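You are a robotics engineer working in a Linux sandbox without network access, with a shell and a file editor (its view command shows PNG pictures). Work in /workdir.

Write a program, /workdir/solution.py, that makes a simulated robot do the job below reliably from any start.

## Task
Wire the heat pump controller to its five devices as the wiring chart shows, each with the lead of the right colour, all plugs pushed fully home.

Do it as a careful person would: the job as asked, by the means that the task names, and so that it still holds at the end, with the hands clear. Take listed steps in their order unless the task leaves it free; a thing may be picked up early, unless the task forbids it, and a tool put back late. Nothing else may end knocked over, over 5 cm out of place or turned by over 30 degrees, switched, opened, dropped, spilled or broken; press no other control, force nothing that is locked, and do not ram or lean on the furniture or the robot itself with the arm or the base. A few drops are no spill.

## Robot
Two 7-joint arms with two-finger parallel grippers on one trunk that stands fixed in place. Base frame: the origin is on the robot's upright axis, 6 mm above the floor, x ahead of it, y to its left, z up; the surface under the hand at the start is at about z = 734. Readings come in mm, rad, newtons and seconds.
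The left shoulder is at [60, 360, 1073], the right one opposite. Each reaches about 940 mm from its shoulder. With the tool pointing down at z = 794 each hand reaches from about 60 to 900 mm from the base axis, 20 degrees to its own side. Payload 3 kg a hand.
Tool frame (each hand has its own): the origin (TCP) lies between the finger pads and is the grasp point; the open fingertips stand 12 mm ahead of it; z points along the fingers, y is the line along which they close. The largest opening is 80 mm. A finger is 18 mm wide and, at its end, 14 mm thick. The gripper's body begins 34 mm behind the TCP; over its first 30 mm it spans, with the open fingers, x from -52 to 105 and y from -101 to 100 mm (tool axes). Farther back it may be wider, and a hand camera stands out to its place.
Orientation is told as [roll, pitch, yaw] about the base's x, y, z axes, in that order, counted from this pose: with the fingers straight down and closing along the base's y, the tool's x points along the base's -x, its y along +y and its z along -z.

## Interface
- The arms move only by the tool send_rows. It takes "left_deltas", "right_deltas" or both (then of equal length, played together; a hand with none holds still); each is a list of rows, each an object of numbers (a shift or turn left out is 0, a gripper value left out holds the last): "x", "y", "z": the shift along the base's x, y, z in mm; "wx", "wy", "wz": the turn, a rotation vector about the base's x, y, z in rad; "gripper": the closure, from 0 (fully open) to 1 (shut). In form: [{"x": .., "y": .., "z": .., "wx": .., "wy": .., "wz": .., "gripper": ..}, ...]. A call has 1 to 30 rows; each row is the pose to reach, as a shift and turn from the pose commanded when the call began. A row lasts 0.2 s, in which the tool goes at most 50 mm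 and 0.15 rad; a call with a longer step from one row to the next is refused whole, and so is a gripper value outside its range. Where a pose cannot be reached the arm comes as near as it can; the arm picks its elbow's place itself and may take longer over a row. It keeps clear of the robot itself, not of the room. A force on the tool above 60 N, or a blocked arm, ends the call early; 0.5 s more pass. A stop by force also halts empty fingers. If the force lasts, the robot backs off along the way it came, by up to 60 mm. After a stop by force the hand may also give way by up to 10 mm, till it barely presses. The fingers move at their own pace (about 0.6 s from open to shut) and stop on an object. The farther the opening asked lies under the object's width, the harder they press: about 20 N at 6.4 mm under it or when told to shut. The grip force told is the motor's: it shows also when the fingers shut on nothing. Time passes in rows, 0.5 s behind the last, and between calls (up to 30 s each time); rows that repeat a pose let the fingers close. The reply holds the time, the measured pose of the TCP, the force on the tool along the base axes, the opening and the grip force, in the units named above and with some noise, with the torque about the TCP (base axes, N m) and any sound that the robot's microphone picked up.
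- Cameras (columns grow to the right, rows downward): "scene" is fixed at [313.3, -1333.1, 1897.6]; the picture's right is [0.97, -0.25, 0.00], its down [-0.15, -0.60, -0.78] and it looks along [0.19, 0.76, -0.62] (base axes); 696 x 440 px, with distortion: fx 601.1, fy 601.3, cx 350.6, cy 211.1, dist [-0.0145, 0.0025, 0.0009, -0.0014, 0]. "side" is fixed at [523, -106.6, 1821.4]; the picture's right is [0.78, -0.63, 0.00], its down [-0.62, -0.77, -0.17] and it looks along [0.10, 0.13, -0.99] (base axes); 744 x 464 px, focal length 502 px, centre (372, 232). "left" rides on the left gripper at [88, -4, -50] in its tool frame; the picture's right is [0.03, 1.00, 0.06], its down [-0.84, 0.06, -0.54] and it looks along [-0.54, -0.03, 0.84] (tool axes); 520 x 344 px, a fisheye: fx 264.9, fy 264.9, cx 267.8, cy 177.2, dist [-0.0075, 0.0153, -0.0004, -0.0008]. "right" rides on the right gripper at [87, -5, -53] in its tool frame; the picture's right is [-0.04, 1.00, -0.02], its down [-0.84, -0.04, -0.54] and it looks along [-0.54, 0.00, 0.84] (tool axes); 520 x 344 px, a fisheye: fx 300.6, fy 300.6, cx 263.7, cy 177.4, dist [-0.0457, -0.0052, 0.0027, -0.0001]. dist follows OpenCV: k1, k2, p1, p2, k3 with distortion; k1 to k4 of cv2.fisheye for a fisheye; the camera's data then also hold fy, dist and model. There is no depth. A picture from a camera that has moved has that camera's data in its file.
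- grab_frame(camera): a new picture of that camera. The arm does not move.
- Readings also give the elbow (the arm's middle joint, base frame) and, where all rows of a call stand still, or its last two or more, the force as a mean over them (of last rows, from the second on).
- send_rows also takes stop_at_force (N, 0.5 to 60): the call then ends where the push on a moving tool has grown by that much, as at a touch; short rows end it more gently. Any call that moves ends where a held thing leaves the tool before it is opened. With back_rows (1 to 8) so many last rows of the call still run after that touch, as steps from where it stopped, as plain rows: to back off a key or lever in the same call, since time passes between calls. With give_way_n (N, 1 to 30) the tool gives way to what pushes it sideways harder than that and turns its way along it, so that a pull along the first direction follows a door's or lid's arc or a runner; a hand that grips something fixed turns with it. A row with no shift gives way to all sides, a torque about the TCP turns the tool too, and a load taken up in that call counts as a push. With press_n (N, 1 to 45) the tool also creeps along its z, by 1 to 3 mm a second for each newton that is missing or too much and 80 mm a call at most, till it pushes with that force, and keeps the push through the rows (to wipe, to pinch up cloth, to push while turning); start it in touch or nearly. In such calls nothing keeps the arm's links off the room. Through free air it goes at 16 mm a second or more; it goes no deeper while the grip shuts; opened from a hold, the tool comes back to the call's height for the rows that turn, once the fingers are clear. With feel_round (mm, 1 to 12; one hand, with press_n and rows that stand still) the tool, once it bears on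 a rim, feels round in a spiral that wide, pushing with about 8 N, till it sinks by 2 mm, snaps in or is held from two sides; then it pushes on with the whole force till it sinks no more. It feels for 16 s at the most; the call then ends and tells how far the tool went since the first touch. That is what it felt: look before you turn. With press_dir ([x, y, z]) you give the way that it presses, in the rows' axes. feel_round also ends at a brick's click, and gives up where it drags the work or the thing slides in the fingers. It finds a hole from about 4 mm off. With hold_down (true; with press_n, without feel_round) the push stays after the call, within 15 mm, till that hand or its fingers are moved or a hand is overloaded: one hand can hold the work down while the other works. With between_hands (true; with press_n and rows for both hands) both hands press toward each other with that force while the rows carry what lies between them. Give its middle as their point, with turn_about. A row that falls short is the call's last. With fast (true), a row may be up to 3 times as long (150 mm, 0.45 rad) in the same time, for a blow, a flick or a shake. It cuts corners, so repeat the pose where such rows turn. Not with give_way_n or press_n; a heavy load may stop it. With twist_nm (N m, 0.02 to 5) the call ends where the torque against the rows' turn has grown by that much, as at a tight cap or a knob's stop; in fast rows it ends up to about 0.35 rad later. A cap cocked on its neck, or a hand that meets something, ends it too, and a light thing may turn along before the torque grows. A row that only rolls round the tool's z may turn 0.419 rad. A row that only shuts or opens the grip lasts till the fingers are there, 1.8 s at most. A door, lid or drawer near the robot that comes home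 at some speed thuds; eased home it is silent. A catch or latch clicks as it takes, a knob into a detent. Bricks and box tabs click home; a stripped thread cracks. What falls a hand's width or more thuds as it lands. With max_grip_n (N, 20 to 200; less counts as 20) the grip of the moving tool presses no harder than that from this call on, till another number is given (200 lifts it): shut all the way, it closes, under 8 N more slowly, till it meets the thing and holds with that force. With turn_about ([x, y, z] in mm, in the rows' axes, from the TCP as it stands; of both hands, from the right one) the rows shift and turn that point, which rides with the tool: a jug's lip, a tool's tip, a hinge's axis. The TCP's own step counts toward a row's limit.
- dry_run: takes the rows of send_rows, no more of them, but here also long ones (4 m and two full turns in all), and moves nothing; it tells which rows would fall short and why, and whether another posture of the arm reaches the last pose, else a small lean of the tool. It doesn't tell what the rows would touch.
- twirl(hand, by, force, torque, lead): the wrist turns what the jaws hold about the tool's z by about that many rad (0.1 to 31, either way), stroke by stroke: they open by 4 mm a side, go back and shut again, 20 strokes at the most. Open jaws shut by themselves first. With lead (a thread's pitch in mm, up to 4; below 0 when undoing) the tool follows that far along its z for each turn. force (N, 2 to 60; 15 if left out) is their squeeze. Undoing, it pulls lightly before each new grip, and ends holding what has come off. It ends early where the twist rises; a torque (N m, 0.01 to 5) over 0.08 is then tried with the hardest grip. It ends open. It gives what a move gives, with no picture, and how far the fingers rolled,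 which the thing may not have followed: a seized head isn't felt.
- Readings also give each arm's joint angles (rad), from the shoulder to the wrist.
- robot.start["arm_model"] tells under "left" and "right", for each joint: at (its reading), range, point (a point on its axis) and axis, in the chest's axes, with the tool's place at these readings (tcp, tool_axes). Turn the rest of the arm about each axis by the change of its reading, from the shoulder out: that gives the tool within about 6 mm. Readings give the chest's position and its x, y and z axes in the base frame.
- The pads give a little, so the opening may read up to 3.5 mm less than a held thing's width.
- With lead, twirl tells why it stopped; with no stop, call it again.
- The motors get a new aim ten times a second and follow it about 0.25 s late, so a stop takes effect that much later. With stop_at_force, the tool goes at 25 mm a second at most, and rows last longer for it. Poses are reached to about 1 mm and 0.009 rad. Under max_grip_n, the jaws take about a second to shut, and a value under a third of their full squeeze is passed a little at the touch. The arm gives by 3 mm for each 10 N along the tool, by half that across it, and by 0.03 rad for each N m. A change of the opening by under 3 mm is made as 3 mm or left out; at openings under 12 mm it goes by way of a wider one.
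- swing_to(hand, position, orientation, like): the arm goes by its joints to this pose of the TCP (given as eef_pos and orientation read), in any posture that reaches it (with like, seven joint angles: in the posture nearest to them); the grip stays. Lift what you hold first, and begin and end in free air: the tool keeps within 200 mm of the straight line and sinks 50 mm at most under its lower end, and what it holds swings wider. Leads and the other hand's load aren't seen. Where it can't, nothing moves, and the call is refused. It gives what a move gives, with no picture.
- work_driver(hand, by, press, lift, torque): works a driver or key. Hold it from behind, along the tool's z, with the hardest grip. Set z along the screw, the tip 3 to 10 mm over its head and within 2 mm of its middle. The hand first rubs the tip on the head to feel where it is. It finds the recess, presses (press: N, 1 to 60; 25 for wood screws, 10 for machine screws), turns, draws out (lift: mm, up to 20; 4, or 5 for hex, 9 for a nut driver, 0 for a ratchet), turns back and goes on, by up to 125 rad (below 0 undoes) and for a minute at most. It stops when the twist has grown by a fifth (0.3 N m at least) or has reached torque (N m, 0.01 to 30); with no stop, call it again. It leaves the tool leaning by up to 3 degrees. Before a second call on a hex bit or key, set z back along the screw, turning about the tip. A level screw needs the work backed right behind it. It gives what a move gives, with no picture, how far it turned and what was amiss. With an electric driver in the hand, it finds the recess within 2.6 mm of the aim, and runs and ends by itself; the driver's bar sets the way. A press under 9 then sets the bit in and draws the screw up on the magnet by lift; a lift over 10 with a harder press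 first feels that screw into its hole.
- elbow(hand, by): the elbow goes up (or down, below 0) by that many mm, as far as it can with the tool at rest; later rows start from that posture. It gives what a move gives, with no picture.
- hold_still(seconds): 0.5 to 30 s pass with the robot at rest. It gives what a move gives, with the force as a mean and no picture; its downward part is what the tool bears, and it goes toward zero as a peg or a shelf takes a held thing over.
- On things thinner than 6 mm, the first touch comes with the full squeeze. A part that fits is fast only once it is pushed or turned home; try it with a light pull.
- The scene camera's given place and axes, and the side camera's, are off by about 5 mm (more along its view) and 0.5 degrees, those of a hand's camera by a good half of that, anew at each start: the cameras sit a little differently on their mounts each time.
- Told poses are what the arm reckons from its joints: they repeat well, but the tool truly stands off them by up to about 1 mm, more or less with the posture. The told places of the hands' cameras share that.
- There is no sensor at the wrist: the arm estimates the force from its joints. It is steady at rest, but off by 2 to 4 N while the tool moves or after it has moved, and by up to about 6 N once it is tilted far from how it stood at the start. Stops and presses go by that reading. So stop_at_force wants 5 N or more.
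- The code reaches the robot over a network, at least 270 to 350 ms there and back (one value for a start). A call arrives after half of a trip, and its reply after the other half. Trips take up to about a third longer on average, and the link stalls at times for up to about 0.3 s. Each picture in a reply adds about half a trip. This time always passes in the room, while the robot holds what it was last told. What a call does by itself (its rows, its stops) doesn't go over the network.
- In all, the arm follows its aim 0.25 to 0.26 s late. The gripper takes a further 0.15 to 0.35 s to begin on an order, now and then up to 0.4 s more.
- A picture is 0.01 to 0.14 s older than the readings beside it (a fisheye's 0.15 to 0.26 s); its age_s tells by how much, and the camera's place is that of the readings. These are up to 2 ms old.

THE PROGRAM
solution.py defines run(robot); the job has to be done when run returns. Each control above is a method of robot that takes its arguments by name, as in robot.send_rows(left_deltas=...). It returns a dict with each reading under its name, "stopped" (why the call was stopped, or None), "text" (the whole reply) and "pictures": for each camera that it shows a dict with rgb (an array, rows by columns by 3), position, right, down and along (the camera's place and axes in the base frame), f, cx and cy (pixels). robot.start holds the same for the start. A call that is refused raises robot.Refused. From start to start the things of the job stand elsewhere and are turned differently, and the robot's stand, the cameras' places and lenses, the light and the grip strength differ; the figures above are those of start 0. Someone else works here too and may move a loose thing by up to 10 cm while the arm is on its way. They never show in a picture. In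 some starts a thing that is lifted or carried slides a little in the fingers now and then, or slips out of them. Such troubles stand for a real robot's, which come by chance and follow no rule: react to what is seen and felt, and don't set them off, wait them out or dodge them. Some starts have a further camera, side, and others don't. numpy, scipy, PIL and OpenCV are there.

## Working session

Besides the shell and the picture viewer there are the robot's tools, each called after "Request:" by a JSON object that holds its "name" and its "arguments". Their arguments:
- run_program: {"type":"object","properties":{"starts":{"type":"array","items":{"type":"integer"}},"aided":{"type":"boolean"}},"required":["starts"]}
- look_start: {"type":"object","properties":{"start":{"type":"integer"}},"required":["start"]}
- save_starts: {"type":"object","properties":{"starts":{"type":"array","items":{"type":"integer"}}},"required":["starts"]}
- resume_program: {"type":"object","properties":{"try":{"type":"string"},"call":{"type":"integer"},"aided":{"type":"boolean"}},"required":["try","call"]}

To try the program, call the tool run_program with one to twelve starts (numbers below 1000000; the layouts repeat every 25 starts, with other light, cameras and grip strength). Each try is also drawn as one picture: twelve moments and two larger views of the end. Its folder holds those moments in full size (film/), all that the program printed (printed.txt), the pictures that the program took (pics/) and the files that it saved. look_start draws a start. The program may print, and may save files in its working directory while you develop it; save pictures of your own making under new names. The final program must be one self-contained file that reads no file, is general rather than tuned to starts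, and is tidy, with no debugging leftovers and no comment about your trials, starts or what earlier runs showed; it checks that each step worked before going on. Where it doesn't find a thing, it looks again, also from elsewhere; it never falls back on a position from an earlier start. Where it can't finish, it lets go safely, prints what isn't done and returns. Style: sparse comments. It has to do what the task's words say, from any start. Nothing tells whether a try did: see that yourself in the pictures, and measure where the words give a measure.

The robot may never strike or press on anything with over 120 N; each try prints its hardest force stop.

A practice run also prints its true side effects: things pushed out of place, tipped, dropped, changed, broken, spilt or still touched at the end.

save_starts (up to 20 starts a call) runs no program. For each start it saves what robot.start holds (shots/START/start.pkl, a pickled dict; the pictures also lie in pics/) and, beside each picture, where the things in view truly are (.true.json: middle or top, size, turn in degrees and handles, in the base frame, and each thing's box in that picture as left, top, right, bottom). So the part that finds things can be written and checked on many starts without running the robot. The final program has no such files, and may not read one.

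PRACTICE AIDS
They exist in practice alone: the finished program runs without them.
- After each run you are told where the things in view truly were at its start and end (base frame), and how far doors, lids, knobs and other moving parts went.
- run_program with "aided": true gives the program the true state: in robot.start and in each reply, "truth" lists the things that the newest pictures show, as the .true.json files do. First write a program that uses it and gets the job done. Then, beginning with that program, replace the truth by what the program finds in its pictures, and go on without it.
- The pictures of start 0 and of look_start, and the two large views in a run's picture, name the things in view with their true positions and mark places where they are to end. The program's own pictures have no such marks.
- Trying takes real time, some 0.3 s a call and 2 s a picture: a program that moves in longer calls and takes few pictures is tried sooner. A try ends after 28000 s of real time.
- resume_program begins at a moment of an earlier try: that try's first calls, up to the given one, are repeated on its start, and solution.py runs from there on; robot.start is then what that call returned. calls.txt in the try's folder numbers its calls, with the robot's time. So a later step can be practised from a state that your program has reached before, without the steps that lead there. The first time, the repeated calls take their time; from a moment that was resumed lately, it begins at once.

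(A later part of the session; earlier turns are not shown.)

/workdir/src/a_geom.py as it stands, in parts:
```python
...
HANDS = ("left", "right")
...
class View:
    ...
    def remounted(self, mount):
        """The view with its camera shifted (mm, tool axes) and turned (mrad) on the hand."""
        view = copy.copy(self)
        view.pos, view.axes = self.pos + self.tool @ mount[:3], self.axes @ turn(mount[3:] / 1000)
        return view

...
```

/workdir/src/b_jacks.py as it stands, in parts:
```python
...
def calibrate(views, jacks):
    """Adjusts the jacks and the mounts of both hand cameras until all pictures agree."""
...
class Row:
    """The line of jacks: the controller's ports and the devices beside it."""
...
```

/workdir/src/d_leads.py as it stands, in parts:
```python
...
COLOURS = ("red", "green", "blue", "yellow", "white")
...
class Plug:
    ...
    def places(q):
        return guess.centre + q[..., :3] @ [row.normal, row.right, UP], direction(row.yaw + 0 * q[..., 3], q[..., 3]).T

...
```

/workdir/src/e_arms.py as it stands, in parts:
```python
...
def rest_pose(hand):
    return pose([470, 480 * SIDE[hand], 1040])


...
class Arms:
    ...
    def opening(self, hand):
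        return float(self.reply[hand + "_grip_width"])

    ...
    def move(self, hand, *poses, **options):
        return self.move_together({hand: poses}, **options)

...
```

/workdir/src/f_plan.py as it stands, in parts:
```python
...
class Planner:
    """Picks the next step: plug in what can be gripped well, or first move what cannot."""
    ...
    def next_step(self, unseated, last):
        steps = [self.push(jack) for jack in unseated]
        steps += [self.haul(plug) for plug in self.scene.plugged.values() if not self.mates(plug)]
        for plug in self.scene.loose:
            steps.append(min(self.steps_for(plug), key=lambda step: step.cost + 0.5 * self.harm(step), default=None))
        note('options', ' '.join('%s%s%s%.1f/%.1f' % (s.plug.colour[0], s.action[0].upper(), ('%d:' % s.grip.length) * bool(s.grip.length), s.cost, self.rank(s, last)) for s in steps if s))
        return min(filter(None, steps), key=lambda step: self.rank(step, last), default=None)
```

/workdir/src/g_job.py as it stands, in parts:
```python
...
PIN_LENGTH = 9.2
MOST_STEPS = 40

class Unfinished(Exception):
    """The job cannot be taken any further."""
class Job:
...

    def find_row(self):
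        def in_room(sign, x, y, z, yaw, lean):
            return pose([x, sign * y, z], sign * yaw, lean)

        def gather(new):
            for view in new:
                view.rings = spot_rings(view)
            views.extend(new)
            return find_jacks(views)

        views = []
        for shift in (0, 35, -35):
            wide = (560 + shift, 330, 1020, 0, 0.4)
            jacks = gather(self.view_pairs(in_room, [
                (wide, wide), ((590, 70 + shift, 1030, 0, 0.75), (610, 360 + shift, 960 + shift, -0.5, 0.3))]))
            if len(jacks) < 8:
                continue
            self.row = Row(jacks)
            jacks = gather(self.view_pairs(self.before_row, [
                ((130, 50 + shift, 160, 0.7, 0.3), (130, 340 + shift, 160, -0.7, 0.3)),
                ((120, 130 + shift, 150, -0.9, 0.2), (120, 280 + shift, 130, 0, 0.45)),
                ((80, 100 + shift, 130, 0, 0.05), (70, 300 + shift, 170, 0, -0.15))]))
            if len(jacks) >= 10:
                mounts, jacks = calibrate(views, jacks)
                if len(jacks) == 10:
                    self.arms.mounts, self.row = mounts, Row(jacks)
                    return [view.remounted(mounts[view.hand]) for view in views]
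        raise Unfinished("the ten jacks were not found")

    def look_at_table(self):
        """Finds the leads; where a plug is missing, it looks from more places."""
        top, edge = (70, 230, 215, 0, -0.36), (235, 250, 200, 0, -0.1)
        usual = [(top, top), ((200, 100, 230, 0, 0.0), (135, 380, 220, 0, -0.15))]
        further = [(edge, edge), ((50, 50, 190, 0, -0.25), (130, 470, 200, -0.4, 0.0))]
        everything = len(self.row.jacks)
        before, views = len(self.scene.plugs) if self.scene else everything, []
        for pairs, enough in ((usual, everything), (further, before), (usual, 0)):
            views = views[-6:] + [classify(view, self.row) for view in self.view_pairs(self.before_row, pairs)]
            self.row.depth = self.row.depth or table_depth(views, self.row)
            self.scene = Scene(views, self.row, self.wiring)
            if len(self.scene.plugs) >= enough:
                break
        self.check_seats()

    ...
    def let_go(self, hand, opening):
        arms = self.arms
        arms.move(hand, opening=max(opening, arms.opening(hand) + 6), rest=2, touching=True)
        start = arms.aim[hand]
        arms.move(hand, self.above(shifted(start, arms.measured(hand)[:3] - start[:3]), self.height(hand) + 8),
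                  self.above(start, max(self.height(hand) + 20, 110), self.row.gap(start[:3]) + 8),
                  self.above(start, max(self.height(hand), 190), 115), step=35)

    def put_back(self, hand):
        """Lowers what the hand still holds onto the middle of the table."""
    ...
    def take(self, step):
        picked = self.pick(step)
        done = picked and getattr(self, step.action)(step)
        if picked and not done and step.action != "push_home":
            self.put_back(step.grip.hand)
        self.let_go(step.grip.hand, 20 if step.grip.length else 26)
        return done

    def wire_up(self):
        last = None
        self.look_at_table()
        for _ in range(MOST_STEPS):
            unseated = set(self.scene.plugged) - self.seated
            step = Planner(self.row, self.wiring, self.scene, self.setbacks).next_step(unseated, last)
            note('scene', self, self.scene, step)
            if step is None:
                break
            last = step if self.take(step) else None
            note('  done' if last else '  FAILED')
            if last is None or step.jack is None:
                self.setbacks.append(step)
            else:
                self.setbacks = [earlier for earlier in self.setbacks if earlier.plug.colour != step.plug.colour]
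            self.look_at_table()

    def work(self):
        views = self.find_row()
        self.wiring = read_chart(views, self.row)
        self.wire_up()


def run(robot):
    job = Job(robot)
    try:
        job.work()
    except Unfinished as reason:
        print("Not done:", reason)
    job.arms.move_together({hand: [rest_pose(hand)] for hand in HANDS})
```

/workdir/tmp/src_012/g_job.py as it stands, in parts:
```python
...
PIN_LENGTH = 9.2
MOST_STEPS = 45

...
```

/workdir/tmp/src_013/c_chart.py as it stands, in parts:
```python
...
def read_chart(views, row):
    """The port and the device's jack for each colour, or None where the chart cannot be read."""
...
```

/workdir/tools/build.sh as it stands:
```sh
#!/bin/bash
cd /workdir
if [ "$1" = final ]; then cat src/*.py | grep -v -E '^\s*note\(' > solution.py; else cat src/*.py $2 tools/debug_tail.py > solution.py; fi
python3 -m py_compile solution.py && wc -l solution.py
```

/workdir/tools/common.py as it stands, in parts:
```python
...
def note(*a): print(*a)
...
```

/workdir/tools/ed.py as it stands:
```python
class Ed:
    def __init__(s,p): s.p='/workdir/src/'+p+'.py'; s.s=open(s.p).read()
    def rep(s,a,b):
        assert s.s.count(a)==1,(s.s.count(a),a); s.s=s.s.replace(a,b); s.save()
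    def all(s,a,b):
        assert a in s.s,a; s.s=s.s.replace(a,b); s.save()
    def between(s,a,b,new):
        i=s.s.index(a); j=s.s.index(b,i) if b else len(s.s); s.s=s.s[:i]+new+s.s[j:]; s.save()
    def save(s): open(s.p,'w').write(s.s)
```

```bash
cd /workdir && cp -r src tmp/src_v4a && python3 - <<'P'
exec(open('/workdir/tools/ed.py').read())
e=Ed('g_job')
e.rep('''    def find_row(self):
''','''    def survey(self):
        """Finds the jacks and reads the chart, from other places again where that fails."""
''')
e.rep('''            if len(jacks) >= 10:
                mounts, jacks = calibrate(views, jacks)
                if len(jacks) == 10:
                    self.arms.mounts, self.row = mounts, Row(jacks)
                    return [view.remounted(mounts[view.hand]) for view in views]
        raise Unfinished("the ten jacks were not found")
''','''            if len(jacks) < 10:
                continue
            mounts, jacks = calibrate(views, jacks)
            if len(jacks) == 10:
                self.row = Row(jacks)
                self.wiring = read_chart([view.remounted(mounts[view.hand]) for view in views[earlier:]], self.row)
            if self.wiring:
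                self.arms.mounts = mounts
                return
        raise Unfinished("the chart could not be read" if len(jacks) == 10 else "the ten jacks were not found")
''')
e.rep('''            wide = (560 + shift, 330, 1020, 0, 0.4)
''','''            earlier, wide = len(views), (560 + shift, 330, 1020, 0, 0.4)
''')
e.between('    def wire_up(self):',None,'''    def wire_up(self):
        last, idle = None, 0
        for _ in range(MOST_STEPS):
            self.look_at_table(25 * idle)
            unseated = set(self.scene.plugged) - self.seated
            step = Planner(self.row, self.wiring, self.scene, self.setbacks).next_step(unseated, last)
            note('scene', self, self.scene, step)
            if len(self.seated) == len(self.row.jacks):
                return
            idle = 0 if step else idle + 1
            if idle > 2:
                raise Unfinished("no plug that is still to go in can be found and gripped")
            last = step if step and self.take(step) else None
            note('  done' if last else '  FAILED')
            if last and last.jack is not None:
                self.setbacks = [earlier for earlier in self.setbacks if earlier.plug.colour != last.plug.colour]
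            elif step:
                self.setbacks.append(step)
        raise Unfinished("too many steps went wrong")

    def withdraw(self):
        """Lays down whatever is still held, and takes the hands clear."""
        for hand in HANDS:
            with contextlib.suppress(self.arms.robot.Refused):
                if self.scene and self.arms.opening(hand) < 17:
                    self.put_back(hand)
                    self.let_go(hand, 26)
                self.arms.move(hand, rest_pose(hand))

    def report(self, reason):
        print("Not finished:", reason)
        for colour in COLOURS:
            missing = len(set(self.wiring[colour]) - self.seated) if self.wiring else 2
            if missing:
                print(f"The {colour} lead has {missing} of its plugs not home.")


def run(robot):
    job = Job(robot)
    try:
        job.survey()
        job.wire_up()
        print("All ten plugs are home.")
    except (Unfinished, robot.Refused) as reason:
        job.report(reason)
    finally:
        job.withdraw()
''')
e.rep('''    def look_at_table(self):
        """Finds the leads; where a plug is missing, it looks from more places."""
        top, edge = (70, 230, 215, 0, -0.36), (235, 250, 200, 0, -0.1)
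        usual = [(top, top), ((200, 100, 230, 0, 0.0), (135, 380, 220, 0, -0.15))]
        further = [(edge, edge), ((50, 50, 190, 0, -0.25), (130, 470, 200, -0.4, 0.0))]
''','''    def look_at_table(self, shift):
        """Finds the leads; where a plug is missing, it looks from more places."""
        top, edge = (70, 230 + shift, 215, 0, -0.36), (235, 250 + shift, 200, 0, -0.1)
        usual = [(top, top), ((200, 100 - shift, 230, 0, 0.0), (135, 380, 220, 0, -0.15))]
        further = [(edge, edge), ((50, 50 + shift, 190, 0, -0.25), (130, 470 + shift, 200, -0.4, 0.0))]
''')
e.rep('MOST_STEPS = 40','MOST_STEPS = 45')
P
tools/build.sh debug
```

```text
1535 solution.py
```

Request:
{"name": "run_program", "arguments": {"starts": [0,7,10,11,13,14,15,16,17,18,19,21], "aided": true}}

```text
start 0: the program ran to its end; ended at 1050 s after 501 calls; force stops 0; side effects: none; picture: runs/014_start0/film.png
truly, at the start (base frame, mm): green lead middle [528.0, 237.0, 736.0]; green plug middle [580.0, 109.0, 741.0], turned -139.0 degrees; green plug middle [598.0, 129.0, 741.0], turned -162.0 degrees; red lead middle [662.0, 197.0, 737.0]; red plug middle [711.0, 66.0, 741.0], turned -142.0 degrees; red plug middle [746.0, 97.0, 741.0], turned -142.0 degrees; yellow lead middle [643.0, -7.0, 737.0]; yellow plug middle [578.0, -124.0, 741.0], turned 153.0 degrees; yellow plug middle [625.0, -144.0, 741.0], turned 157.0 degrees; blue lead middle [715.0, -286.0, 738.0]; blue plug middle [778.0, -158.0, 741.0], turned -18.0 degrees; blue plug middle [795.0, -191.0, 741.0], turned -30.0 degrees; white lead middle [681.0, -367.0, 737.0]; white plug middle [599.0, -260.0, 741.0], turned 14.0 degrees; white plug middle [701.0, -220.0, 742.0], turned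 3.0 degrees; spray can middle [926.0, 324.0, 834.0], turned 134.0 degrees
truly, at the end (base frame, mm): green lead middle [704.0, -126.0, 765.0]; green plug middle [770.0, 46.0, 777.0], turned -83.0 degrees; green plug middle [804.0, -275.0, 777.0], turned -84.0 degrees; red lead middle [638.0, 129.0, 755.0]; red plug middle [753.0, 202.0, 777.0], turned -83.0 degrees; red plug middle [765.0, 94.0, 777.0], turned -84.0 degrees; yellow lead middle [697.0, -221.0, 752.0]; yellow plug middle [814.0, -364.0, 777.0], turned -84.0 degrees; yellow plug middle [780.0, -49.0, 777.0], turned -83.0 degrees; blue lead middle [677.0, 148.0, 770.0]; blue plug middle [742.0, 312.0, 777.0], turned 97.0 degrees; blue plug middle [775.0, -1.0, 777.0], turned -85.0 degrees; white lead middle [671.0, -174.0, 767.0]; white plug middle [795.0, -190.0, 778.0], turned -84.0 degrees; white plug middle [785.0, -97.0, 778.0], turned -84.0 degrees

start 7: the program ran to its end; ended at 904 s after 418 calls; force stops 0; side effects: none; picture: runs/014_start7/film.png
truly, at the start (base frame, mm): green lead middle [655.0, 324.0, 733.0]; green plug middle [591.0, 224.0, 737.0], turned 173.0 degrees; green plug middle [626.0, 180.0, 737.0], turned -175.0 degrees; red lead middle [724.0, 202.0, 733.0]; red plug middle [635.0, 78.0, 737.0], turned 147.0 degrees; red plug middle [745.0, 79.0, 737.0], turned 135.0 degrees; yellow lead middle [561.0, 39.0, 732.0]; yellow plug middle [567.0, -98.0, 737.0], turned -168.0 degrees; yellow plug middle [636.0, -75.0, 737.0], turned -136.0 degrees; blue lead middle [733.0, -145.0, 733.0]; blue plug middle [681.0, -22.0, 737.0], turned 24.0 degrees; blue plug middle [735.0, -8.0, 737.0], turned 27.0 degrees; white lead middle [543.0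, -411.0, 731.0]; white plug middle [543.0, -258.0, 737.0], turned -21.0 degrees; white plug middle [594.0, -312.0, 737.0], turned 21.0 degrees
truly, at the end (base frame, mm): green lead middle [683.0, -123.0, 758.0]; green plug middle [776.0, 29.0, 774.0], turned -93.0 degrees; green plug middle [759.0, -294.0, 774.0], turned -93.0 degrees; red lead middle [659.0, 129.0, 748.0]; red plug middle [784.0, 185.0, 774.0], turned -92.0 degrees; red plug middle [779.0, 78.0, 774.0], turned -93.0 degrees; yellow lead middle [677.0, -220.0, 756.0]; yellow plug middle [771.0, -68.0, 774.0], turned -93.0 degrees; yellow plug middle [754.0, -384.0, 774.0], turned -93.0 degrees; blue lead middle [697.0, 142.0, 759.0]; blue plug middle [773.0, -19.0, 774.0], turned -94.0 degrees; blue plug middle [790.0, 295.0, 774.0], turned -93.0 degrees; white lead middle [642.0, -161.0, 748.0]; white plug middle [763.0, -209.0, 774.0], turned -94.0 degrees; white plug middle [768.0, -117.0, 774.0], turned -93.0 degrees

start 10: the program ran to its end; ended at 1269 s after 592 calls; force stops 0; side effects: none; picture: runs/014_start10/film.png
truly, at the start (base frame, mm): green lead middle [599.0, 341.0, 736.0]; green plug middle [576.0, 214.0, 740.0], turned -165.0 degrees; green plug middle [658.0, 203.0, 740.0], turned -165.0 degrees; red lead middle [663.0, 234.0, 735.0]; red plug middle [726.0, 99.0, 740.0], turned -136.0 degrees; red plug middle [718.0, 139.0, 740.0], turned -177.0 degrees; yellow lead middle [622.0, 104.0, 735.0]; yellow plug middle [584.0, 43.0, 740.0], turned 178.0 degrees; yellow plug middle [581.0, -41.0, 740.0], turned 166.0 degrees; blue lead middle [602.0, -200.0, 736.0]; blue plug middle [636.0, -52.0, 740.0], turned -22.0 degrees; blue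 plug middle [679.0, -109.0, 740.0], turned -8.0 degrees; white lead middle [561.0, -278.0, 735.0]; white plug middle [578.0, -119.0, 740.0], turned -34.0 degrees; white plug middle [628.0, -194.0, 740.0], turned -3.0 degrees
truly, at the end (base frame, mm): green lead middle [676.0, -108.0, 760.0]; green plug middle [766.0, 56.0, 777.0], turned -88.0 degrees; green plug middle [769.0, -268.0, 776.0], turned -89.0 degrees; red lead middle [686.0, 80.0, 757.0]; red plug middle [765.0, 105.0, 777.0], turned -87.0 degrees; red plug middle [764.0, 211.0, 777.0], turned -88.0 degrees; yellow lead middle [694.0, -163.0, 754.0]; yellow plug middle [770.0, -358.0, 777.0], turned -90.0 degrees; yellow plug middle [767.0, -43.0, 776.0], turned -89.0 degrees; blue lead middle [705.0, 142.0, 778.0]; blue plug middle [766.0, 7.0, 777.0], turned -136.0 degrees; blue plug middle [763.0, 322.0, 777.0], turned -89.0 degrees; white lead middle [689.0, -76.0, 775.0]; white plug middle [768.0, -183.0, 777.0], turned -89.0 degrees; white plug middle [767.0, -91.0, 777.0], turned -174.0 degrees

start 11: the program ran to its end; ended at 871 s after 404 calls; force stops 0; side effects: none; picture: runs/014_start11/film.png
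truly, at the start (base frame, mm): green lead middle [714.0, 332.0, 736.0]; green plug middle [607.0, 255.0, 739.0], turned 112.0 degrees; green plug middle [618.0, 242.0, 740.0], turned 127.0 degrees; red lead middle [777.0, 209.0, 763.0]; red plug middle [663.0, 137.0, 739.0], turned 136.0 degrees; red plug middle [706.0, 118.0, 739.0], turned 129.0 degrees; yellow lead middle [546.0, 94.0, 733.0]; yellow plug middle [590.0, -44.0, 739.0], turned -154.0 degrees; yellow plug middle [634.0, 1.0, 739.0], turned -158.0 degrees; blue lead middle [790.0, -245.0, 778.0]; blue plug middle [741.0, -178.0, 739.0], turned 23.0 degrees; blue plug middle [761.0, -94.0, 739.0], turned 12.0 degrees; white lead middle [672.0, -295.0, 736.0]; white plug middle [655.0, -177.0, 740.0], turned 8.0 degrees; white plug middle [640.0, -158.0, 739.0], turned -6.0 degrees
truly, at the end (base frame, mm): green lead middle [694.0, -95.0, 761.0]; green plug middle [773.0, 71.0, 776.0], turned -87.0 degrees; green plug middle [785.0, -253.0, 776.0], turned -89.0 degrees; red lead middle [657.0, 170.0, 749.0]; red plug middle [768.0, 226.0, 776.0], turned -87.0 degrees; red plug middle [771.0, 120.0, 775.0], turned -91.0 degrees; yellow lead middle [680.0, -185.0, 756.0]; yellow plug middle [777.0, -28.0, 776.0], turned -87.0 degrees; yellow plug middle [788.0, -343.0, 776.0], turned -89.0 degrees; blue lead middle [678.0, 176.0, 772.0]; blue plug middle [775.0, 22.0, 776.0], turned -87.0 degrees; blue plug middle [764.0, 337.0, 776.0], turned -88.0 degrees; white lead middle [679.0, -141.0, 750.0]; white plug middle [782.0, -168.0, 776.0], turned -88.0 degrees; white plug middle [778.0, -76.0, 776.0], turned -90.0 degrees

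start 13: the program ran to its end; ended at 1642 s after 789 calls; force stops 0; side effects: none; picture: runs/014_start13/film.png
truly, at the start (base frame, mm): green lead middle [596.0, 414.0, 739.0]; green plug middle [585.0, 268.0, 745.0], turned -158.0 degrees; green plug middle [697.0, 309.0, 745.0], turned -167.0 degrees; red lead middle [739.0, 218.0, 741.0]; red plug middle [686.0, 92.0, 745.0], turned 166.0 degrees; red plug middle [728.0, 82.0, 745.0], turned 166.0 degrees; yellow lead middle [649.0, 58.0, 741.0]; yellow plug middle [589.0, -47.0, 745.0], turned 155.0 degrees; yellow plug middle [627.0, -88.0, 745.0], turned 147.0 degrees; blue lead middle [723.0, -217.0, 741.0]; blue plug middle [696.0, -81.0, 745.0], turned 29.0 degrees; blue plug middle [766.0, -94.0, 745.0], turned -27.0 degrees; white lead middle [641.0, -251.0, 741.0]; white plug middle [562.0, -126.0, 745.0], turned 31.0 degrees; white plug middle [649.0, -123.0, 745.0], turned 29.0 degrees
truly, at the end (base frame, mm): green lead middle [682.0, -70.0, 763.0]; green plug middle [777.0, 76.0, 782.0], turned -94.0 degrees; green plug middle [751.0, -247.0, 783.0], turned -115.0 degrees; red lead middle [671.0, 143.0, 760.0]; red plug middle [781.0, 125.0, 782.0], turned -94.0 degrees; red plug middle [790.0, 231.0, 783.0], turned -94.0 degrees; yellow lead middle [700.0, -133.0, 786.0]; yellow plug middle [770.0, -23.0, 783.0], turned -94.0 degrees; yellow plug middle [744.0, -337.0, 782.0], turned -94.0 degrees; blue lead middle [718.0, 146.0, 789.0]; blue plug middle [774.0, 26.0, 783.0], turned -93.0 degrees; blue plug middle [799.0, 340.0, 783.0], turned -92.0 degrees; white lead middle [639.0, -101.0, 758.0]; white plug middle [758.0, -163.0, 782.0], turned -95.0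 degrees; white plug middle [766.0, -72.0, 783.0], turned -94.0 degrees; spray can middle [867.0, -471.0, 838.0], turned -146.0 degrees

start 14: the program ran to its end; ended at 897 s after 448 calls; force stops 0; side effects: none; picture: runs/014_start14/film.png
truly, at the start (base frame, mm): green lead middle [721.0, 338.0, 736.0]; green plug middle [683.0, 205.0, 741.0], turned 179.0 degrees; green plug middle [727.0, 205.0, 741.0], turned 179.0 degrees; red lead middle [653.0, 256.0, 740.0]; red plug middle [721.0, 157.0, 742.0], turned -128.0 degrees; red plug middle [713.0, 138.0, 741.0], turned -154.0 degrees; yellow lead middle [591.0, 145.0, 736.0]; yellow plug middle [572.0, 21.0, 741.0], turned 175.0 degrees; yellow plug middle [613.0, 3.0, 741.0], turned 173.0 degrees; blue lead middle [729.0, -165.0, 737.0]; blue plug middle [729.0, -49.0, 741.0], turned 36.0 degrees; blue plug middle [694.0, -27.0, 741.0], turned 11.0 degrees; white lead middle [586.0, -302.0, 736.0]; white plug middle [570.0, -152.0, 741.0], turned -7.0 degrees; white plug middle [655.0, -191.0, 741.0], turned -20.0 degrees
truly, at the end (base frame, mm): green lead middle [697.0, -72.0, 766.0]; green plug middle [764.0, -240.0, 777.0], turned 86.0 degrees; green plug middle [783.0, 83.0, 777.0], turned -92.0 degrees; red lead middle [677.0, 193.0, 749.0]; red plug middle [792.0, 239.0, 777.0], turned -92.0 degrees; red plug middle [786.0, 131.0, 777.0], turned -94.0 degrees; yellow lead middle [665.0, -169.0, 773.0]; yellow plug middle [757.0, -329.0, 776.0], turned -95.0 degrees; yellow plug middle [776.0, -13.0, 776.0], turned -92.0 degrees; blue lead middle [708.0, 181.0, 771.0]; blue plug middle [780.0, 35.0, 778.0], turned 87.0 degrees; blue plug middle [799.0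, 349.0, 778.0], turned -93.0 degrees; white lead middle [651.0, -121.0, 760.0]; white plug middle [769.0, -155.0, 777.0], turned -94.0 degrees; white plug middle [774.0, -61.0, 777.0], turned -93.0 degrees

start 15: the program ran to its end; ended at 984 s after 464 calls; force stops 0; side effects: none; picture: runs/014_start15/film.png
truly, at the start (base frame, mm): green lead middle [595.0, 343.0, 745.0]; green plug middle [584.0, 266.0, 746.0], turned 116.0 degrees; green plug middle [608.0, 204.0, 748.0], turned -176.0 degrees; red lead middle [662.0, 134.0, 742.0]; red plug middle [669.0, 11.0, 746.0], turned -141.0 degrees; red plug middle [728.0, 7.0, 746.0], turned -156.0 degrees; yellow lead middle [542.0, 8.0, 739.0]; yellow plug middle [567.0, -137.0, 746.0], turned -167.0 degrees; yellow plug middle [627.0, -87.0, 746.0], turned -154.0 degrees; blue lead middle [719.0, -235.0, 742.0]; blue plug middle [682.0, -88.0, 746.0], turned 5.0 degrees; blue plug middle [739.0, -120.0, 746.0], turned 20.0 degrees; white lead middle [601.0, -376.0, 742.0]; white plug middle [573.0, -237.0, 746.0], turned -16.0 degrees; white plug middle [649.0, -251.0, 746.0], turned 8.0 degrees
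truly, at the end (base frame, mm): green lead middle [704.0, -123.0, 768.0]; green plug middle [780.0, 31.0, 781.0], turned -91.0 degrees; green plug middle [768.0, -290.0, 782.0], turned -93.0 degrees; red lead middle [664.0, 141.0, 755.0]; red plug middle [786.0, 189.0, 782.0], turned -92.0 degrees; red plug middle [781.0, 78.0, 780.0], turned -90.0 degrees; yellow lead middle [669.0, -217.0, 765.0]; yellow plug middle [765.0, -380.0, 782.0], turned -93.0 degrees; yellow plug middle [777.0, -62.0, 782.0], turned -93.0 degrees; blue lead middle [681.0, 144.0, 760.0]; blue plug middle [790.0, 299.0, 782.0], turned -92.0 degrees; blue plug middle [778.0, -15.0, 782.0], turned -93.0 degrees; white lead middle [654.0, -156.0, 755.0]; white plug middle [771.0, -205.0, 781.0], turned -92.0 degrees; white plug middle [775.0, -110.0, 782.0], turned -91.0 degrees

start 16: the program ran to its end; ended at 795 s after 393 calls; force stops 0; side effects: none; picture: runs/014_start16/film.png
truly, at the start (base frame, mm): green lead middle [617.0, 317.0, 751.0]; green plug middle [584.0, 217.0, 755.0], turned -132.0 degrees; green plug middle [678.0, 176.0, 755.0], turned -148.0 degrees; red lead middle [746.0, 129.0, 751.0]; red plug middle [690.0, 9.0, 755.0], turned 159.0 degrees; red plug middle [731.0, -7.0, 755.0], turned 159.0 degrees; yellow lead middle [636.0, 37.0, 752.0]; yellow plug middle [558.0, -12.0, 755.0], turned 76.0 degrees; yellow plug middle [586.0, -77.0, 755.0], turned 104.0 degrees; blue lead middle [729.0, -175.0, 752.0]; blue plug middle [706.0, -36.0, 755.0], turned 32.0 degrees; blue plug middle [689.0, -70.0, 756.0], turned 39.0 degrees; white lead middle [544.0, -424.0, 751.0]; white plug middle [557.0, -318.0, 756.0], turned -27.0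 degrees; white plug middle [563.0, -281.0, 755.0], turned -32.0 degrees
truly, at the end (base frame, mm): green lead middle [654.0, -131.0, 767.0]; green plug middle [736.0, -304.0, 791.0], turned -97.0 degrees; green plug middle [770.0, 15.0, 791.0], turned -96.0 degrees; red lead middle [661.0, 135.0, 766.0]; red plug middle [787.0, 173.0, 791.0], turned -96.0 degrees; red plug middle [775.0, 62.0, 791.0], turned -96.0 degrees; yellow lead middle [655.0, -239.0, 774.0]; yellow plug middle [726.0, -394.0, 791.0], turned -96.0 degrees; yellow plug middle [760.0, -78.0, 791.0], turned -96.0 degrees; blue lead middle [688.0, 132.0, 768.0]; blue plug middle [765.0, -31.0, 791.0], turned 84.0 degrees; blue plug middle [798.0, 282.0, 791.0], turned -96.0 degrees; white lead middle [631.0, -145.0, 767.0]; white plug middle [745.0, -220.0, 790.0], turned -97.0 degrees; white plug middle [755.0, -125.0, 791.0], turned -95.0 degrees

start 17: the program ran to its end; ended at 844 s after 423 calls; force stops 0; side effects: none; picture: runs/014_start17/film.png
truly, at the start (base frame, mm): green lead middle [584.0, 341.0, 745.0]; green plug middle [549.0, 188.0, 749.0], turned 172.0 degrees; green plug middle [651.0, 237.0, 749.0], turned -179.0 degrees; red lead middle [583.0, 71.0, 745.0]; red plug middle [667.0, -44.0, 749.0], turned -113.0 degrees; red plug middle [677.0, -4.0, 749.0], turned -129.0 degrees; yellow lead middle [530.0, 26.0, 734.0]; yellow plug middle [574.0, -83.0, 750.0], turned -112.0 degrees; yellow plug middle [631.0, -76.0, 749.0], turned -145.0 degrees; blue lead middle [682.0, -209.0, 745.0]; blue plug middle [686.0, -85.0, 749.0], turned -24.0 degrees; blue plug middle [771.0, -92.0, 749.0], turned -41.0 degrees; white lead middle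 [613.0, -294.0, 746.0]; white plug middle [581.0, -189.0, 750.0], turned 16.0 degrees; white plug middle [568.0, -154.0, 749.0], turned 1.0 degrees; spray can middle [986.0, -236.0, 842.0], turned 128.0 degrees
truly, at the end (base frame, mm): green lead middle [699.0, -91.0, 785.0]; green plug middle [770.0, 54.0, 784.0], turned -86.0 degrees; green plug middle [794.0, -267.0, 784.0], turned -75.0 degrees; red lead middle [693.0, 69.0, 770.0]; red plug middle [758.0, 211.0, 784.0], turned -83.0 degrees; red plug middle [767.0, 100.0, 784.0], turned -85.0 degrees; yellow lead middle [687.0, -202.0, 764.0]; yellow plug middle [801.0, -356.0, 783.0], turned -86.0 degrees; yellow plug middle [777.0, -38.0, 784.0], turned -86.0 degrees; blue lead middle [672.0, 154.0, 772.0]; blue plug middle [774.0, 8.0, 784.0], turned -86.0 degrees; blue plug middle [750.0, 321.0, 784.0], turned -85.0 degrees; white lead middle [675.0, -162.0, 761.0]; white plug middle [781.0, -84.0, 784.0], turned -86.0 degrees; white plug middle [788.0, -182.0, 784.0], turned -87.0 degrees

start 18: the program ran to its end; ended at 873 s after 409 calls; force stops 0; side effects: none; picture: runs/014_start18/film.png
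truly, at the start (base frame, mm): green lead middle [702.0, 395.0, 739.0]; green plug middle [589.0, 289.0, 743.0], turned 137.0 degrees; green plug middle [698.0, 268.0, 743.0], turned 140.0 degrees; red lead middle [753.0, 221.0, 739.0]; red plug middle [675.0, 113.0, 743.0], turned 148.0 degrees; red plug middle [712.0, 90.0, 743.0], turned 148.0 degrees; yellow lead middle [629.0, 144.0, 739.0]; yellow plug middle [605.0, 23.0, 743.0], turned 159.0 degrees; yellow plug middle [664.0, 6.0, 743.0], turned -177.0 degrees; blue lead middle [722.0, -193.0, 739.0]; blue plug middle [695.0, -74.0, 743.0], turned -35.0 degrees; blue plug middle [743.0, -55.0, 743.0], turned 9.0 degrees; white lead middle [644.0, -205.0, 739.0]; white plug middle [576.0, -107.0, 743.0], turned -12.0 degrees; white plug middle [669.0, -53.0, 743.0], turned -8.0 degrees
truly, at the end (base frame, mm): green lead middle [705.0, -72.0, 774.0]; green plug middle [785.0, 98.0, 778.0], turned -92.0 degrees; green plug middle [767.0, -223.0, 778.0], turned -93.0 degrees; red lead middle [670.0, 205.0, 752.0]; red plug middle [794.0, 256.0, 778.0], turned -93.0 degrees; red plug middle [788.0, 145.0, 778.0], turned -94.0 degrees; yellow lead middle [707.0, -135.0, 765.0]; yellow plug middle [780.0, 5.0, 778.0], turned -93.0 degrees; yellow plug middle [761.0, -312.0, 778.0], turned -96.0 degrees; blue lead middle [690.0, 214.0, 760.0]; blue plug middle [800.0, 366.0, 778.0], turned -93.0 degrees; blue plug middle [783.0, 51.0, 778.0], turned -93.0 degrees; white lead middle [652.0, -88.0, 751.0]; white plug middle [772.0, -138.0, 778.0], turned -94.0 degrees; white plug middle [777.0, -42.0, 779.0], turned -93.0 degrees

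start 19: the program ran to its end; ended at 853 s after 419 calls; force stops 0; side effects: none; picture: runs/014_start19/film.png
truly, at the start (base frame, mm): green lead middle [658.0, 236.0, 743.0]; green plug middle [648.0, 93.0, 747.0], turned 153.0 degrees; green plug middle [628.0, 126.0, 747.0], turned 153.0 degrees; red lead middle [724.0, 101.0, 742.0]; red plug middle [736.0, -41.0, 747.0], turned -154.0 degrees; red plug middle [779.0, -15.0, 747.0], turned -178.0 degrees; yellow lead middle [573.0, 22.0, 742.0]; yellow plug middle [599.0, -112.0, 747.0], turned -160.0 degrees; yellow plug middle [640.0, -97.0, 747.0], turned -160.0 degrees; blue lead middle [734.0, -277.0, 742.0]; blue plug middle [656.0, -161.0, 747.0], turned 36.0 degrees; blue plug middle [709.0, -149.0, 747.0], turned 43.0 degrees; white lead middle [559.0, -308.0, 742.0]; white plug middle [588.0, -169.0, 747.0], turned -26.0 degrees; white plug middle [677.0, -227.0, 747.0], turned -52.0 degrees; poe oil bottle middle [874.0, 447.0, 849.0], turned -104.0 degrees
truly, at the end (base frame, mm): green lead middle [699.0, -181.0, 772.0]; green plug middle [760.0, -339.0, 784.0], turned -93.0 degrees; green plug middle [779.0, -16.0, 784.0], turned -91.0 degrees; red lead middle [661.0, 93.0, 758.0]; red plug middle [788.0, 140.0, 784.0], turned -93.0 degrees; red plug middle [782.0, 34.0, 784.0], turned -94.0 degrees; yellow lead middle [661.0, -265.0, 760.0]; yellow plug middle [755.0, -429.0, 784.0], turned -94.0 degrees; yellow plug middle [773.0, -114.0, 784.0], turned -93.0 degrees; blue lead middle [703.0, 100.0, 771.0]; blue plug middle [776.0, -64.0, 784.0], turned -94.0 degrees; blue plug middle [794.0, 250.0, 784.0], turned -93.0 degrees; white lead middle [643.0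, -207.0, 758.0]; white plug middle [765.0, -254.0, 784.0], turned -93.0 degrees; white plug middle [770.0, -163.0, 784.0], turned -93.0 degrees

start 21: the program ran to its end; ended at 1152 s after 535 calls; force stops 0; side effects: none; picture: runs/014_start21/film.png
truly, at the start (base frame, mm): green lead middle [567.0, 412.0, 743.0]; green plug middle [545.0, 271.0, 748.0], turned 176.0 degrees; green plug middle [604.0, 290.0, 748.0], turned 172.0 degrees; red lead middle [734.0, 275.0, 743.0]; red plug middle [673.0, 168.0, 748.0], turned 178.0 degrees; red plug middle [736.0, 126.0, 748.0], turned -179.0 degrees; yellow lead middle [570.0, 156.0, 744.0]; yellow plug middle [622.0, 44.0, 748.0], turned 176.0 degrees; yellow plug middle [576.0, 19.0, 748.0], turned -153.0 degrees; blue lead middle [691.0, -137.0, 743.0]; blue plug middle [709.0, -3.0, 748.0], turned -17.0 degrees; blue plug middle [751.0, -16.0, 748.0], turned -17.0 degrees; white lead middle [707.0, -231.0, 744.0]; white plug middle [701.0, -95.0, 748.0], turned 0.0 degrees; white plug middle [759.0, -110.0, 748.0], turned -42.0 degrees; poe oil bottle middle [972.0, -238.0, 851.0], turned -61.0 degrees
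truly, at the end (base frame, mm): green lead middle [694.0, -12.0, 774.0]; green plug middle [773.0, 145.0, 783.0], turned -89.0 degrees; green plug middle [774.0, -176.0, 783.0], turned -91.0 degrees; red lead middle [651.0, 251.0, 758.0]; red plug middle [773.0, 303.0, 783.0], turned -89.0 degrees; red plug middle [773.0, 192.0, 783.0], turned -90.0 degrees; yellow lead middle [690.0, -107.0, 773.0]; yellow plug middle [773.0, 51.0, 783.0], turned -89.0 degrees; yellow plug middle [774.0, -266.0, 783.0], turned -91.0 degrees; blue lead middle [693.0, 261.0, 770.0]; blue plug middle [773.0, 99.0, 782.0], turned -91.0 degrees; blue plug middle [773.0, 413.0, 783.0], turned -94.0 degrees; white lead middle [643.0, -49.0, 759.0]; white plug middle [774.0, 5.0, 783.0], turned -90.0 degrees; white plug middle [774.0, -91.0, 783.0], turned -91.0 degrees; spray can middle [820.0, 595.0, 841.0], turned 109.0 degrees
```

```bash
cd /workdir && cp -r src tmp/src_014 && ls runs/014_start0 && cat runs/014_start0/printed.txt | head; for s in 0 7 10 11 13 14 15 16 17 18 19 21; do echo -n "$s: "; tail -1 runs/014_start$s/out.txt | cut -c1-100; done; tools/brief.sh 14 | grep -E '==|<|push|haul' | cut -c1-150; cat tools/depths.py
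```

```text
calls.txt
film
film.png
log.pkl
out.txt
pics
printed.txt
scenes.pkl
solution.py
0: All ten plugs are home.
7: All ten plugs are home.
10: All ten plugs are home.
11: All ten plugs are home.
13: All ten plugs are home.
14: All ten plugs are home.
15: All ten plugs are home.
16: All ten plugs are home.
17: All ten plugs are home.
18: All ten plugs are home.
19: All ten plugs are home.
21: All ten plugs are home.
== runs/014_start0
8 @227 6+4 b(44,-131,7,-11) R lay_ L44 c-0.0/2.5 o13 w3.0 <thud>
9 @245 6+4 b(42,-190,11,-3) R lay_ L50 c0.8/3.4 o33 w3.2 <thud>
12 @307 7+3 w(30,-112,11,-41) R lay_ L86 c1.6/4.0 o25e23 w0.0 <FAILED>
16 @393 9+1 w(19,-96,44,0) R haul L296 c-0.1/7.0 o25 w3.0 <pop>
== runs/014_start10
0 @38 0+10 w(207,-128,9,56) R plug 7 c0.7/0.7 o24 w13.8 <missed> n4 0.7:26*
7 @216 5+5 b(34,11,12,26) R lay_ L74 c-0.1/2.1 o25 w0.0 <FAILED>
10 @288 6+4 y(218,116,8,-176) R lay_ L74 c0.5/3.1 o33 w0.0 <FAILED>
11 @304 6+4 y(218,116,8,-177) R lay_ L98 c0.7/3.6 o25 w0.0 <FAILED>
13 @338 6+4 y(155,-125,7,-111) R plug 9 c1.4/1.4 o41 w13.3 <missed> n8 6.2:18
15 @394 7+3 g(74,-161,7,-37) R plug 8 c7.3/7.3 o28e27 w13.6 <thud> n7 -0.4:37 <regrip> n7 6.5:36*
== runs/014_start11
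11 @306 8+2 y(95,2,7,21) L lay_ L38 c1.9/3.7 o25e38 <FAILED>
12 @319 8+2 y(94,2,6,21) R lay_ L62 c2.1/4.1 o25e38 <FAILED>
== runs/014_start13
1 @63 1+9 w(211,-174,6,126) R plug 7 c0.5/0.5 o24 w13.4 <missed> <stopped> n5 0.8:26*
4 @137 3+7 r(133,104,9,-89) L plug 2 c0.5/0.5 o24 w14.2 <missed> n5 -2.9:36 <regrip> n5 0.9:41*
5 @171 4+6 r(64,34,7,-52) L plug 1 c3.6/3.6 o41e40 w0.0 <FAILED>
6 @187 4+6 r(51,36,7,-43) L lay_ L38 c2.2/4.2 o33e23 w0.0 <FAILED>
7 @203 4+6 g(23,49,45,0) L push 3 c2.1/2.1 o20 w0.0 <FAILED>
8 @219 4+6 g(23,49,45,0) L push 3 c3.6/3.6 o20 w0.0 <FAILED>
9 @235 4+6 g(23,49,45,0) L push 3 c5.1/5.1 o20 w0.0 <FAILED>
10 @251 4+6 g(23,49,45,0) L push 3 c6.6/6.6 o20 w0.0 <FAILED>
11 @267 4+6 g(23,49,45,0) L push 3 c8.1/8.1 o20 w0.0 <FAILED>
12 @284 4+6 g(23,49,45,0) L push 3 c9.6/9.6 o20 w0.0 <FAILED>
13 @300 4+6 g(23,49,45,0) L push 3 c11.1/11.1 o20 w0.0 <FAILED>
14 @316 4+6 g(23,49,45,0) L push 3 c12.6/12.6 o20 w0.0 <FAILED>
15 @332 4+6 g(23,49,45,0) L push 3 c14.1/14.1 o20 w0.0 <FAILED>
16 @348 4+6 g(23,49,45,0) L push 3 c15.6/15.6 o20 w0.0 <FAILED>
17 @364 4+6 g(23,49,45,0) L push 3 c17.1/17.1 o20 w0.0 <FAILED>
18 @380 4+6 r(47,34,7,-40) L lay_ L98 c1.6/4.5 o33e38 w0.0 <FAILED>
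19 @396 4+6 r(47,34,7,-42) L lay_ L122 c1.4/5.0 o25e38 w0.0 <FAILED>
21 @431 4+6 r(84,136,8,-55) L plug 1 c2.0/2.0 o33e27 w13.1 <missed> n7 -3.7:37 <regrip> n5 8.8:1 <FAILED>
22 @467 4+6 g(22,49,45,0) L push 3 c18.6/18.6 o20 w5.3 n8 -4.2:52
25 @533 5+5 b(164,-67,11,116) R plug 4 c1.3/1.3 o24 w13.4 <missed> <stopped> n6 0.4:30*
26 @563 6+4 w(115,-144,7,104) R plug 6 c1.0/1.0 o28 w13.4 <FAILED>
== runs/014_start14
== runs/014_start15
2 @91 2+8 g(217,276,7,-150) L plug 3 c1.0/1.4 o28 w12.7 <thud> n5 0.8:27*
4 @146 4+6 r(31,29,6,-40) L lay_ L74 c0.1/2.3 o33 w2.2 <thud>
6 @219 5+4 g(20,47,43,0) L haul L224 c0.0/9.3 o25 w2.5
== runs/014_start16
9 @254 6+4 b(83,-50,8,134) R lay_ L0 c5.4/6.9 o24 <stopped> <touched early> <FAILED>
== runs/014_start17
13 @341 9+1 g(52,210,7,28) L lay_ L0 c4.9/6.6 o33e40 <stopped> <touched early> <FAILED>
== runs/014_start18
10 @272 6+4 w(134,-49,8,67) R plug 6 c0.5/0.5 o24 w12.6 <missed> <stopped> n7 -1.5:37 <regrip> n5 0.3:37*
== runs/014_start19
== runs/014_start21
7 @203 5+5 w(203,-98,7,115) R plug 6 c2.2/2.2 o24 w12.8 <missed> <stopped> n2 -1.1:14*
10 @272 7+3 y(159,-150,7,112) R lay_ L86 c-0.0/2.7 o25 w3.2 <thud>
14 @361 8+2 g(164,126,6,57) L lay_ L38 c-0.1/2.5 o25 w3.0 <thud>
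17 @422 9+1 b(90,51,15,83) L lay_ L0 c6.1/7.7 o51 w16.6 <FAILED>
18 @438 9+1 b(93,54,15,89) L lay_ L0 c7.0/8.8 o41 w16.8 <FAILED>
19 @454 9+1 b(96,54,15,92) L lay_ L0 c7.5/9.8 o33 w15.4 <FAILED>
20 @471 9+1 b(20,-0,43,0) L haul L200 c-0.0/10.0 o25 w3.2
== runs/014_start7
0 @38 0+10 w(233,-256,7,74) R plug 7 c0.4/0.4 o24 w13.3 <thud> <FAILED>
4 @130 2+8 r(156,94,7,-117) L plug 1 c2.0/2.0 o28 w13.3 <missed> <stopped> n5 2.1:28*
13 @343 8+2 b(107,-27,9,2) L plug 0 c0.8/0.8 o24 w13.3 <missed> n3 -0.6:25*
# depths.py RUN START.. : per push: true distance from home : force, * = snap
exec(open('/workdir/tools/common.py').read())
n=int(sys.argv[1])
for s in sys.argv[2:]:
    s,*ks=s.split(':'); s=int(s); ks=ks and list(map(int,ks[0].split(',')))
    d=rundir(s,n); L=read_light(d+'/log.pkl'); Q=load_scenes(d); print('==',s)
    for i,(row,sc,st,q) in enumerate(Q):
        if not st or st.jack is None or (ks and i not in ks): continue
        h=st.grip.hand; j=row.jacks[st.jack]; o=[]; t0=None; last=''
        for k in range(q['n'],Q[i+1][3]['n'] if i+1<len(Q) else len(L)):
            name,kw,r=L[k]
            if name=='grab_frame': continue
            T=[t for t in r.get('truth',[]) if t['name']==st.plug.colour+' plug' and np.linalg.norm(t['centre']-j)<30 and t['centre'][2]>j[2]-8]
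            if not T: continue
            x=(T[0]['centre']-j)@row.normal+14.3*row.scale
            if r[h+'_grip_width']>16: last='-> %.1f'%x; continue
            if t0 is None: t0='t%d y%d'%(T[0]['tilt']-90,np.degrees(wrap(np.radians(T[0]['yaw']+90)-row.yaw)))
            o.append('%.1f:%.0f%s'%(x,-np.dot(r[h+'_wrist_force'],row.normal),'*'*('snap' in str(r.get('heard')))))
        if o: print(i,st.action[:4],t0,*o[:14],last)
```

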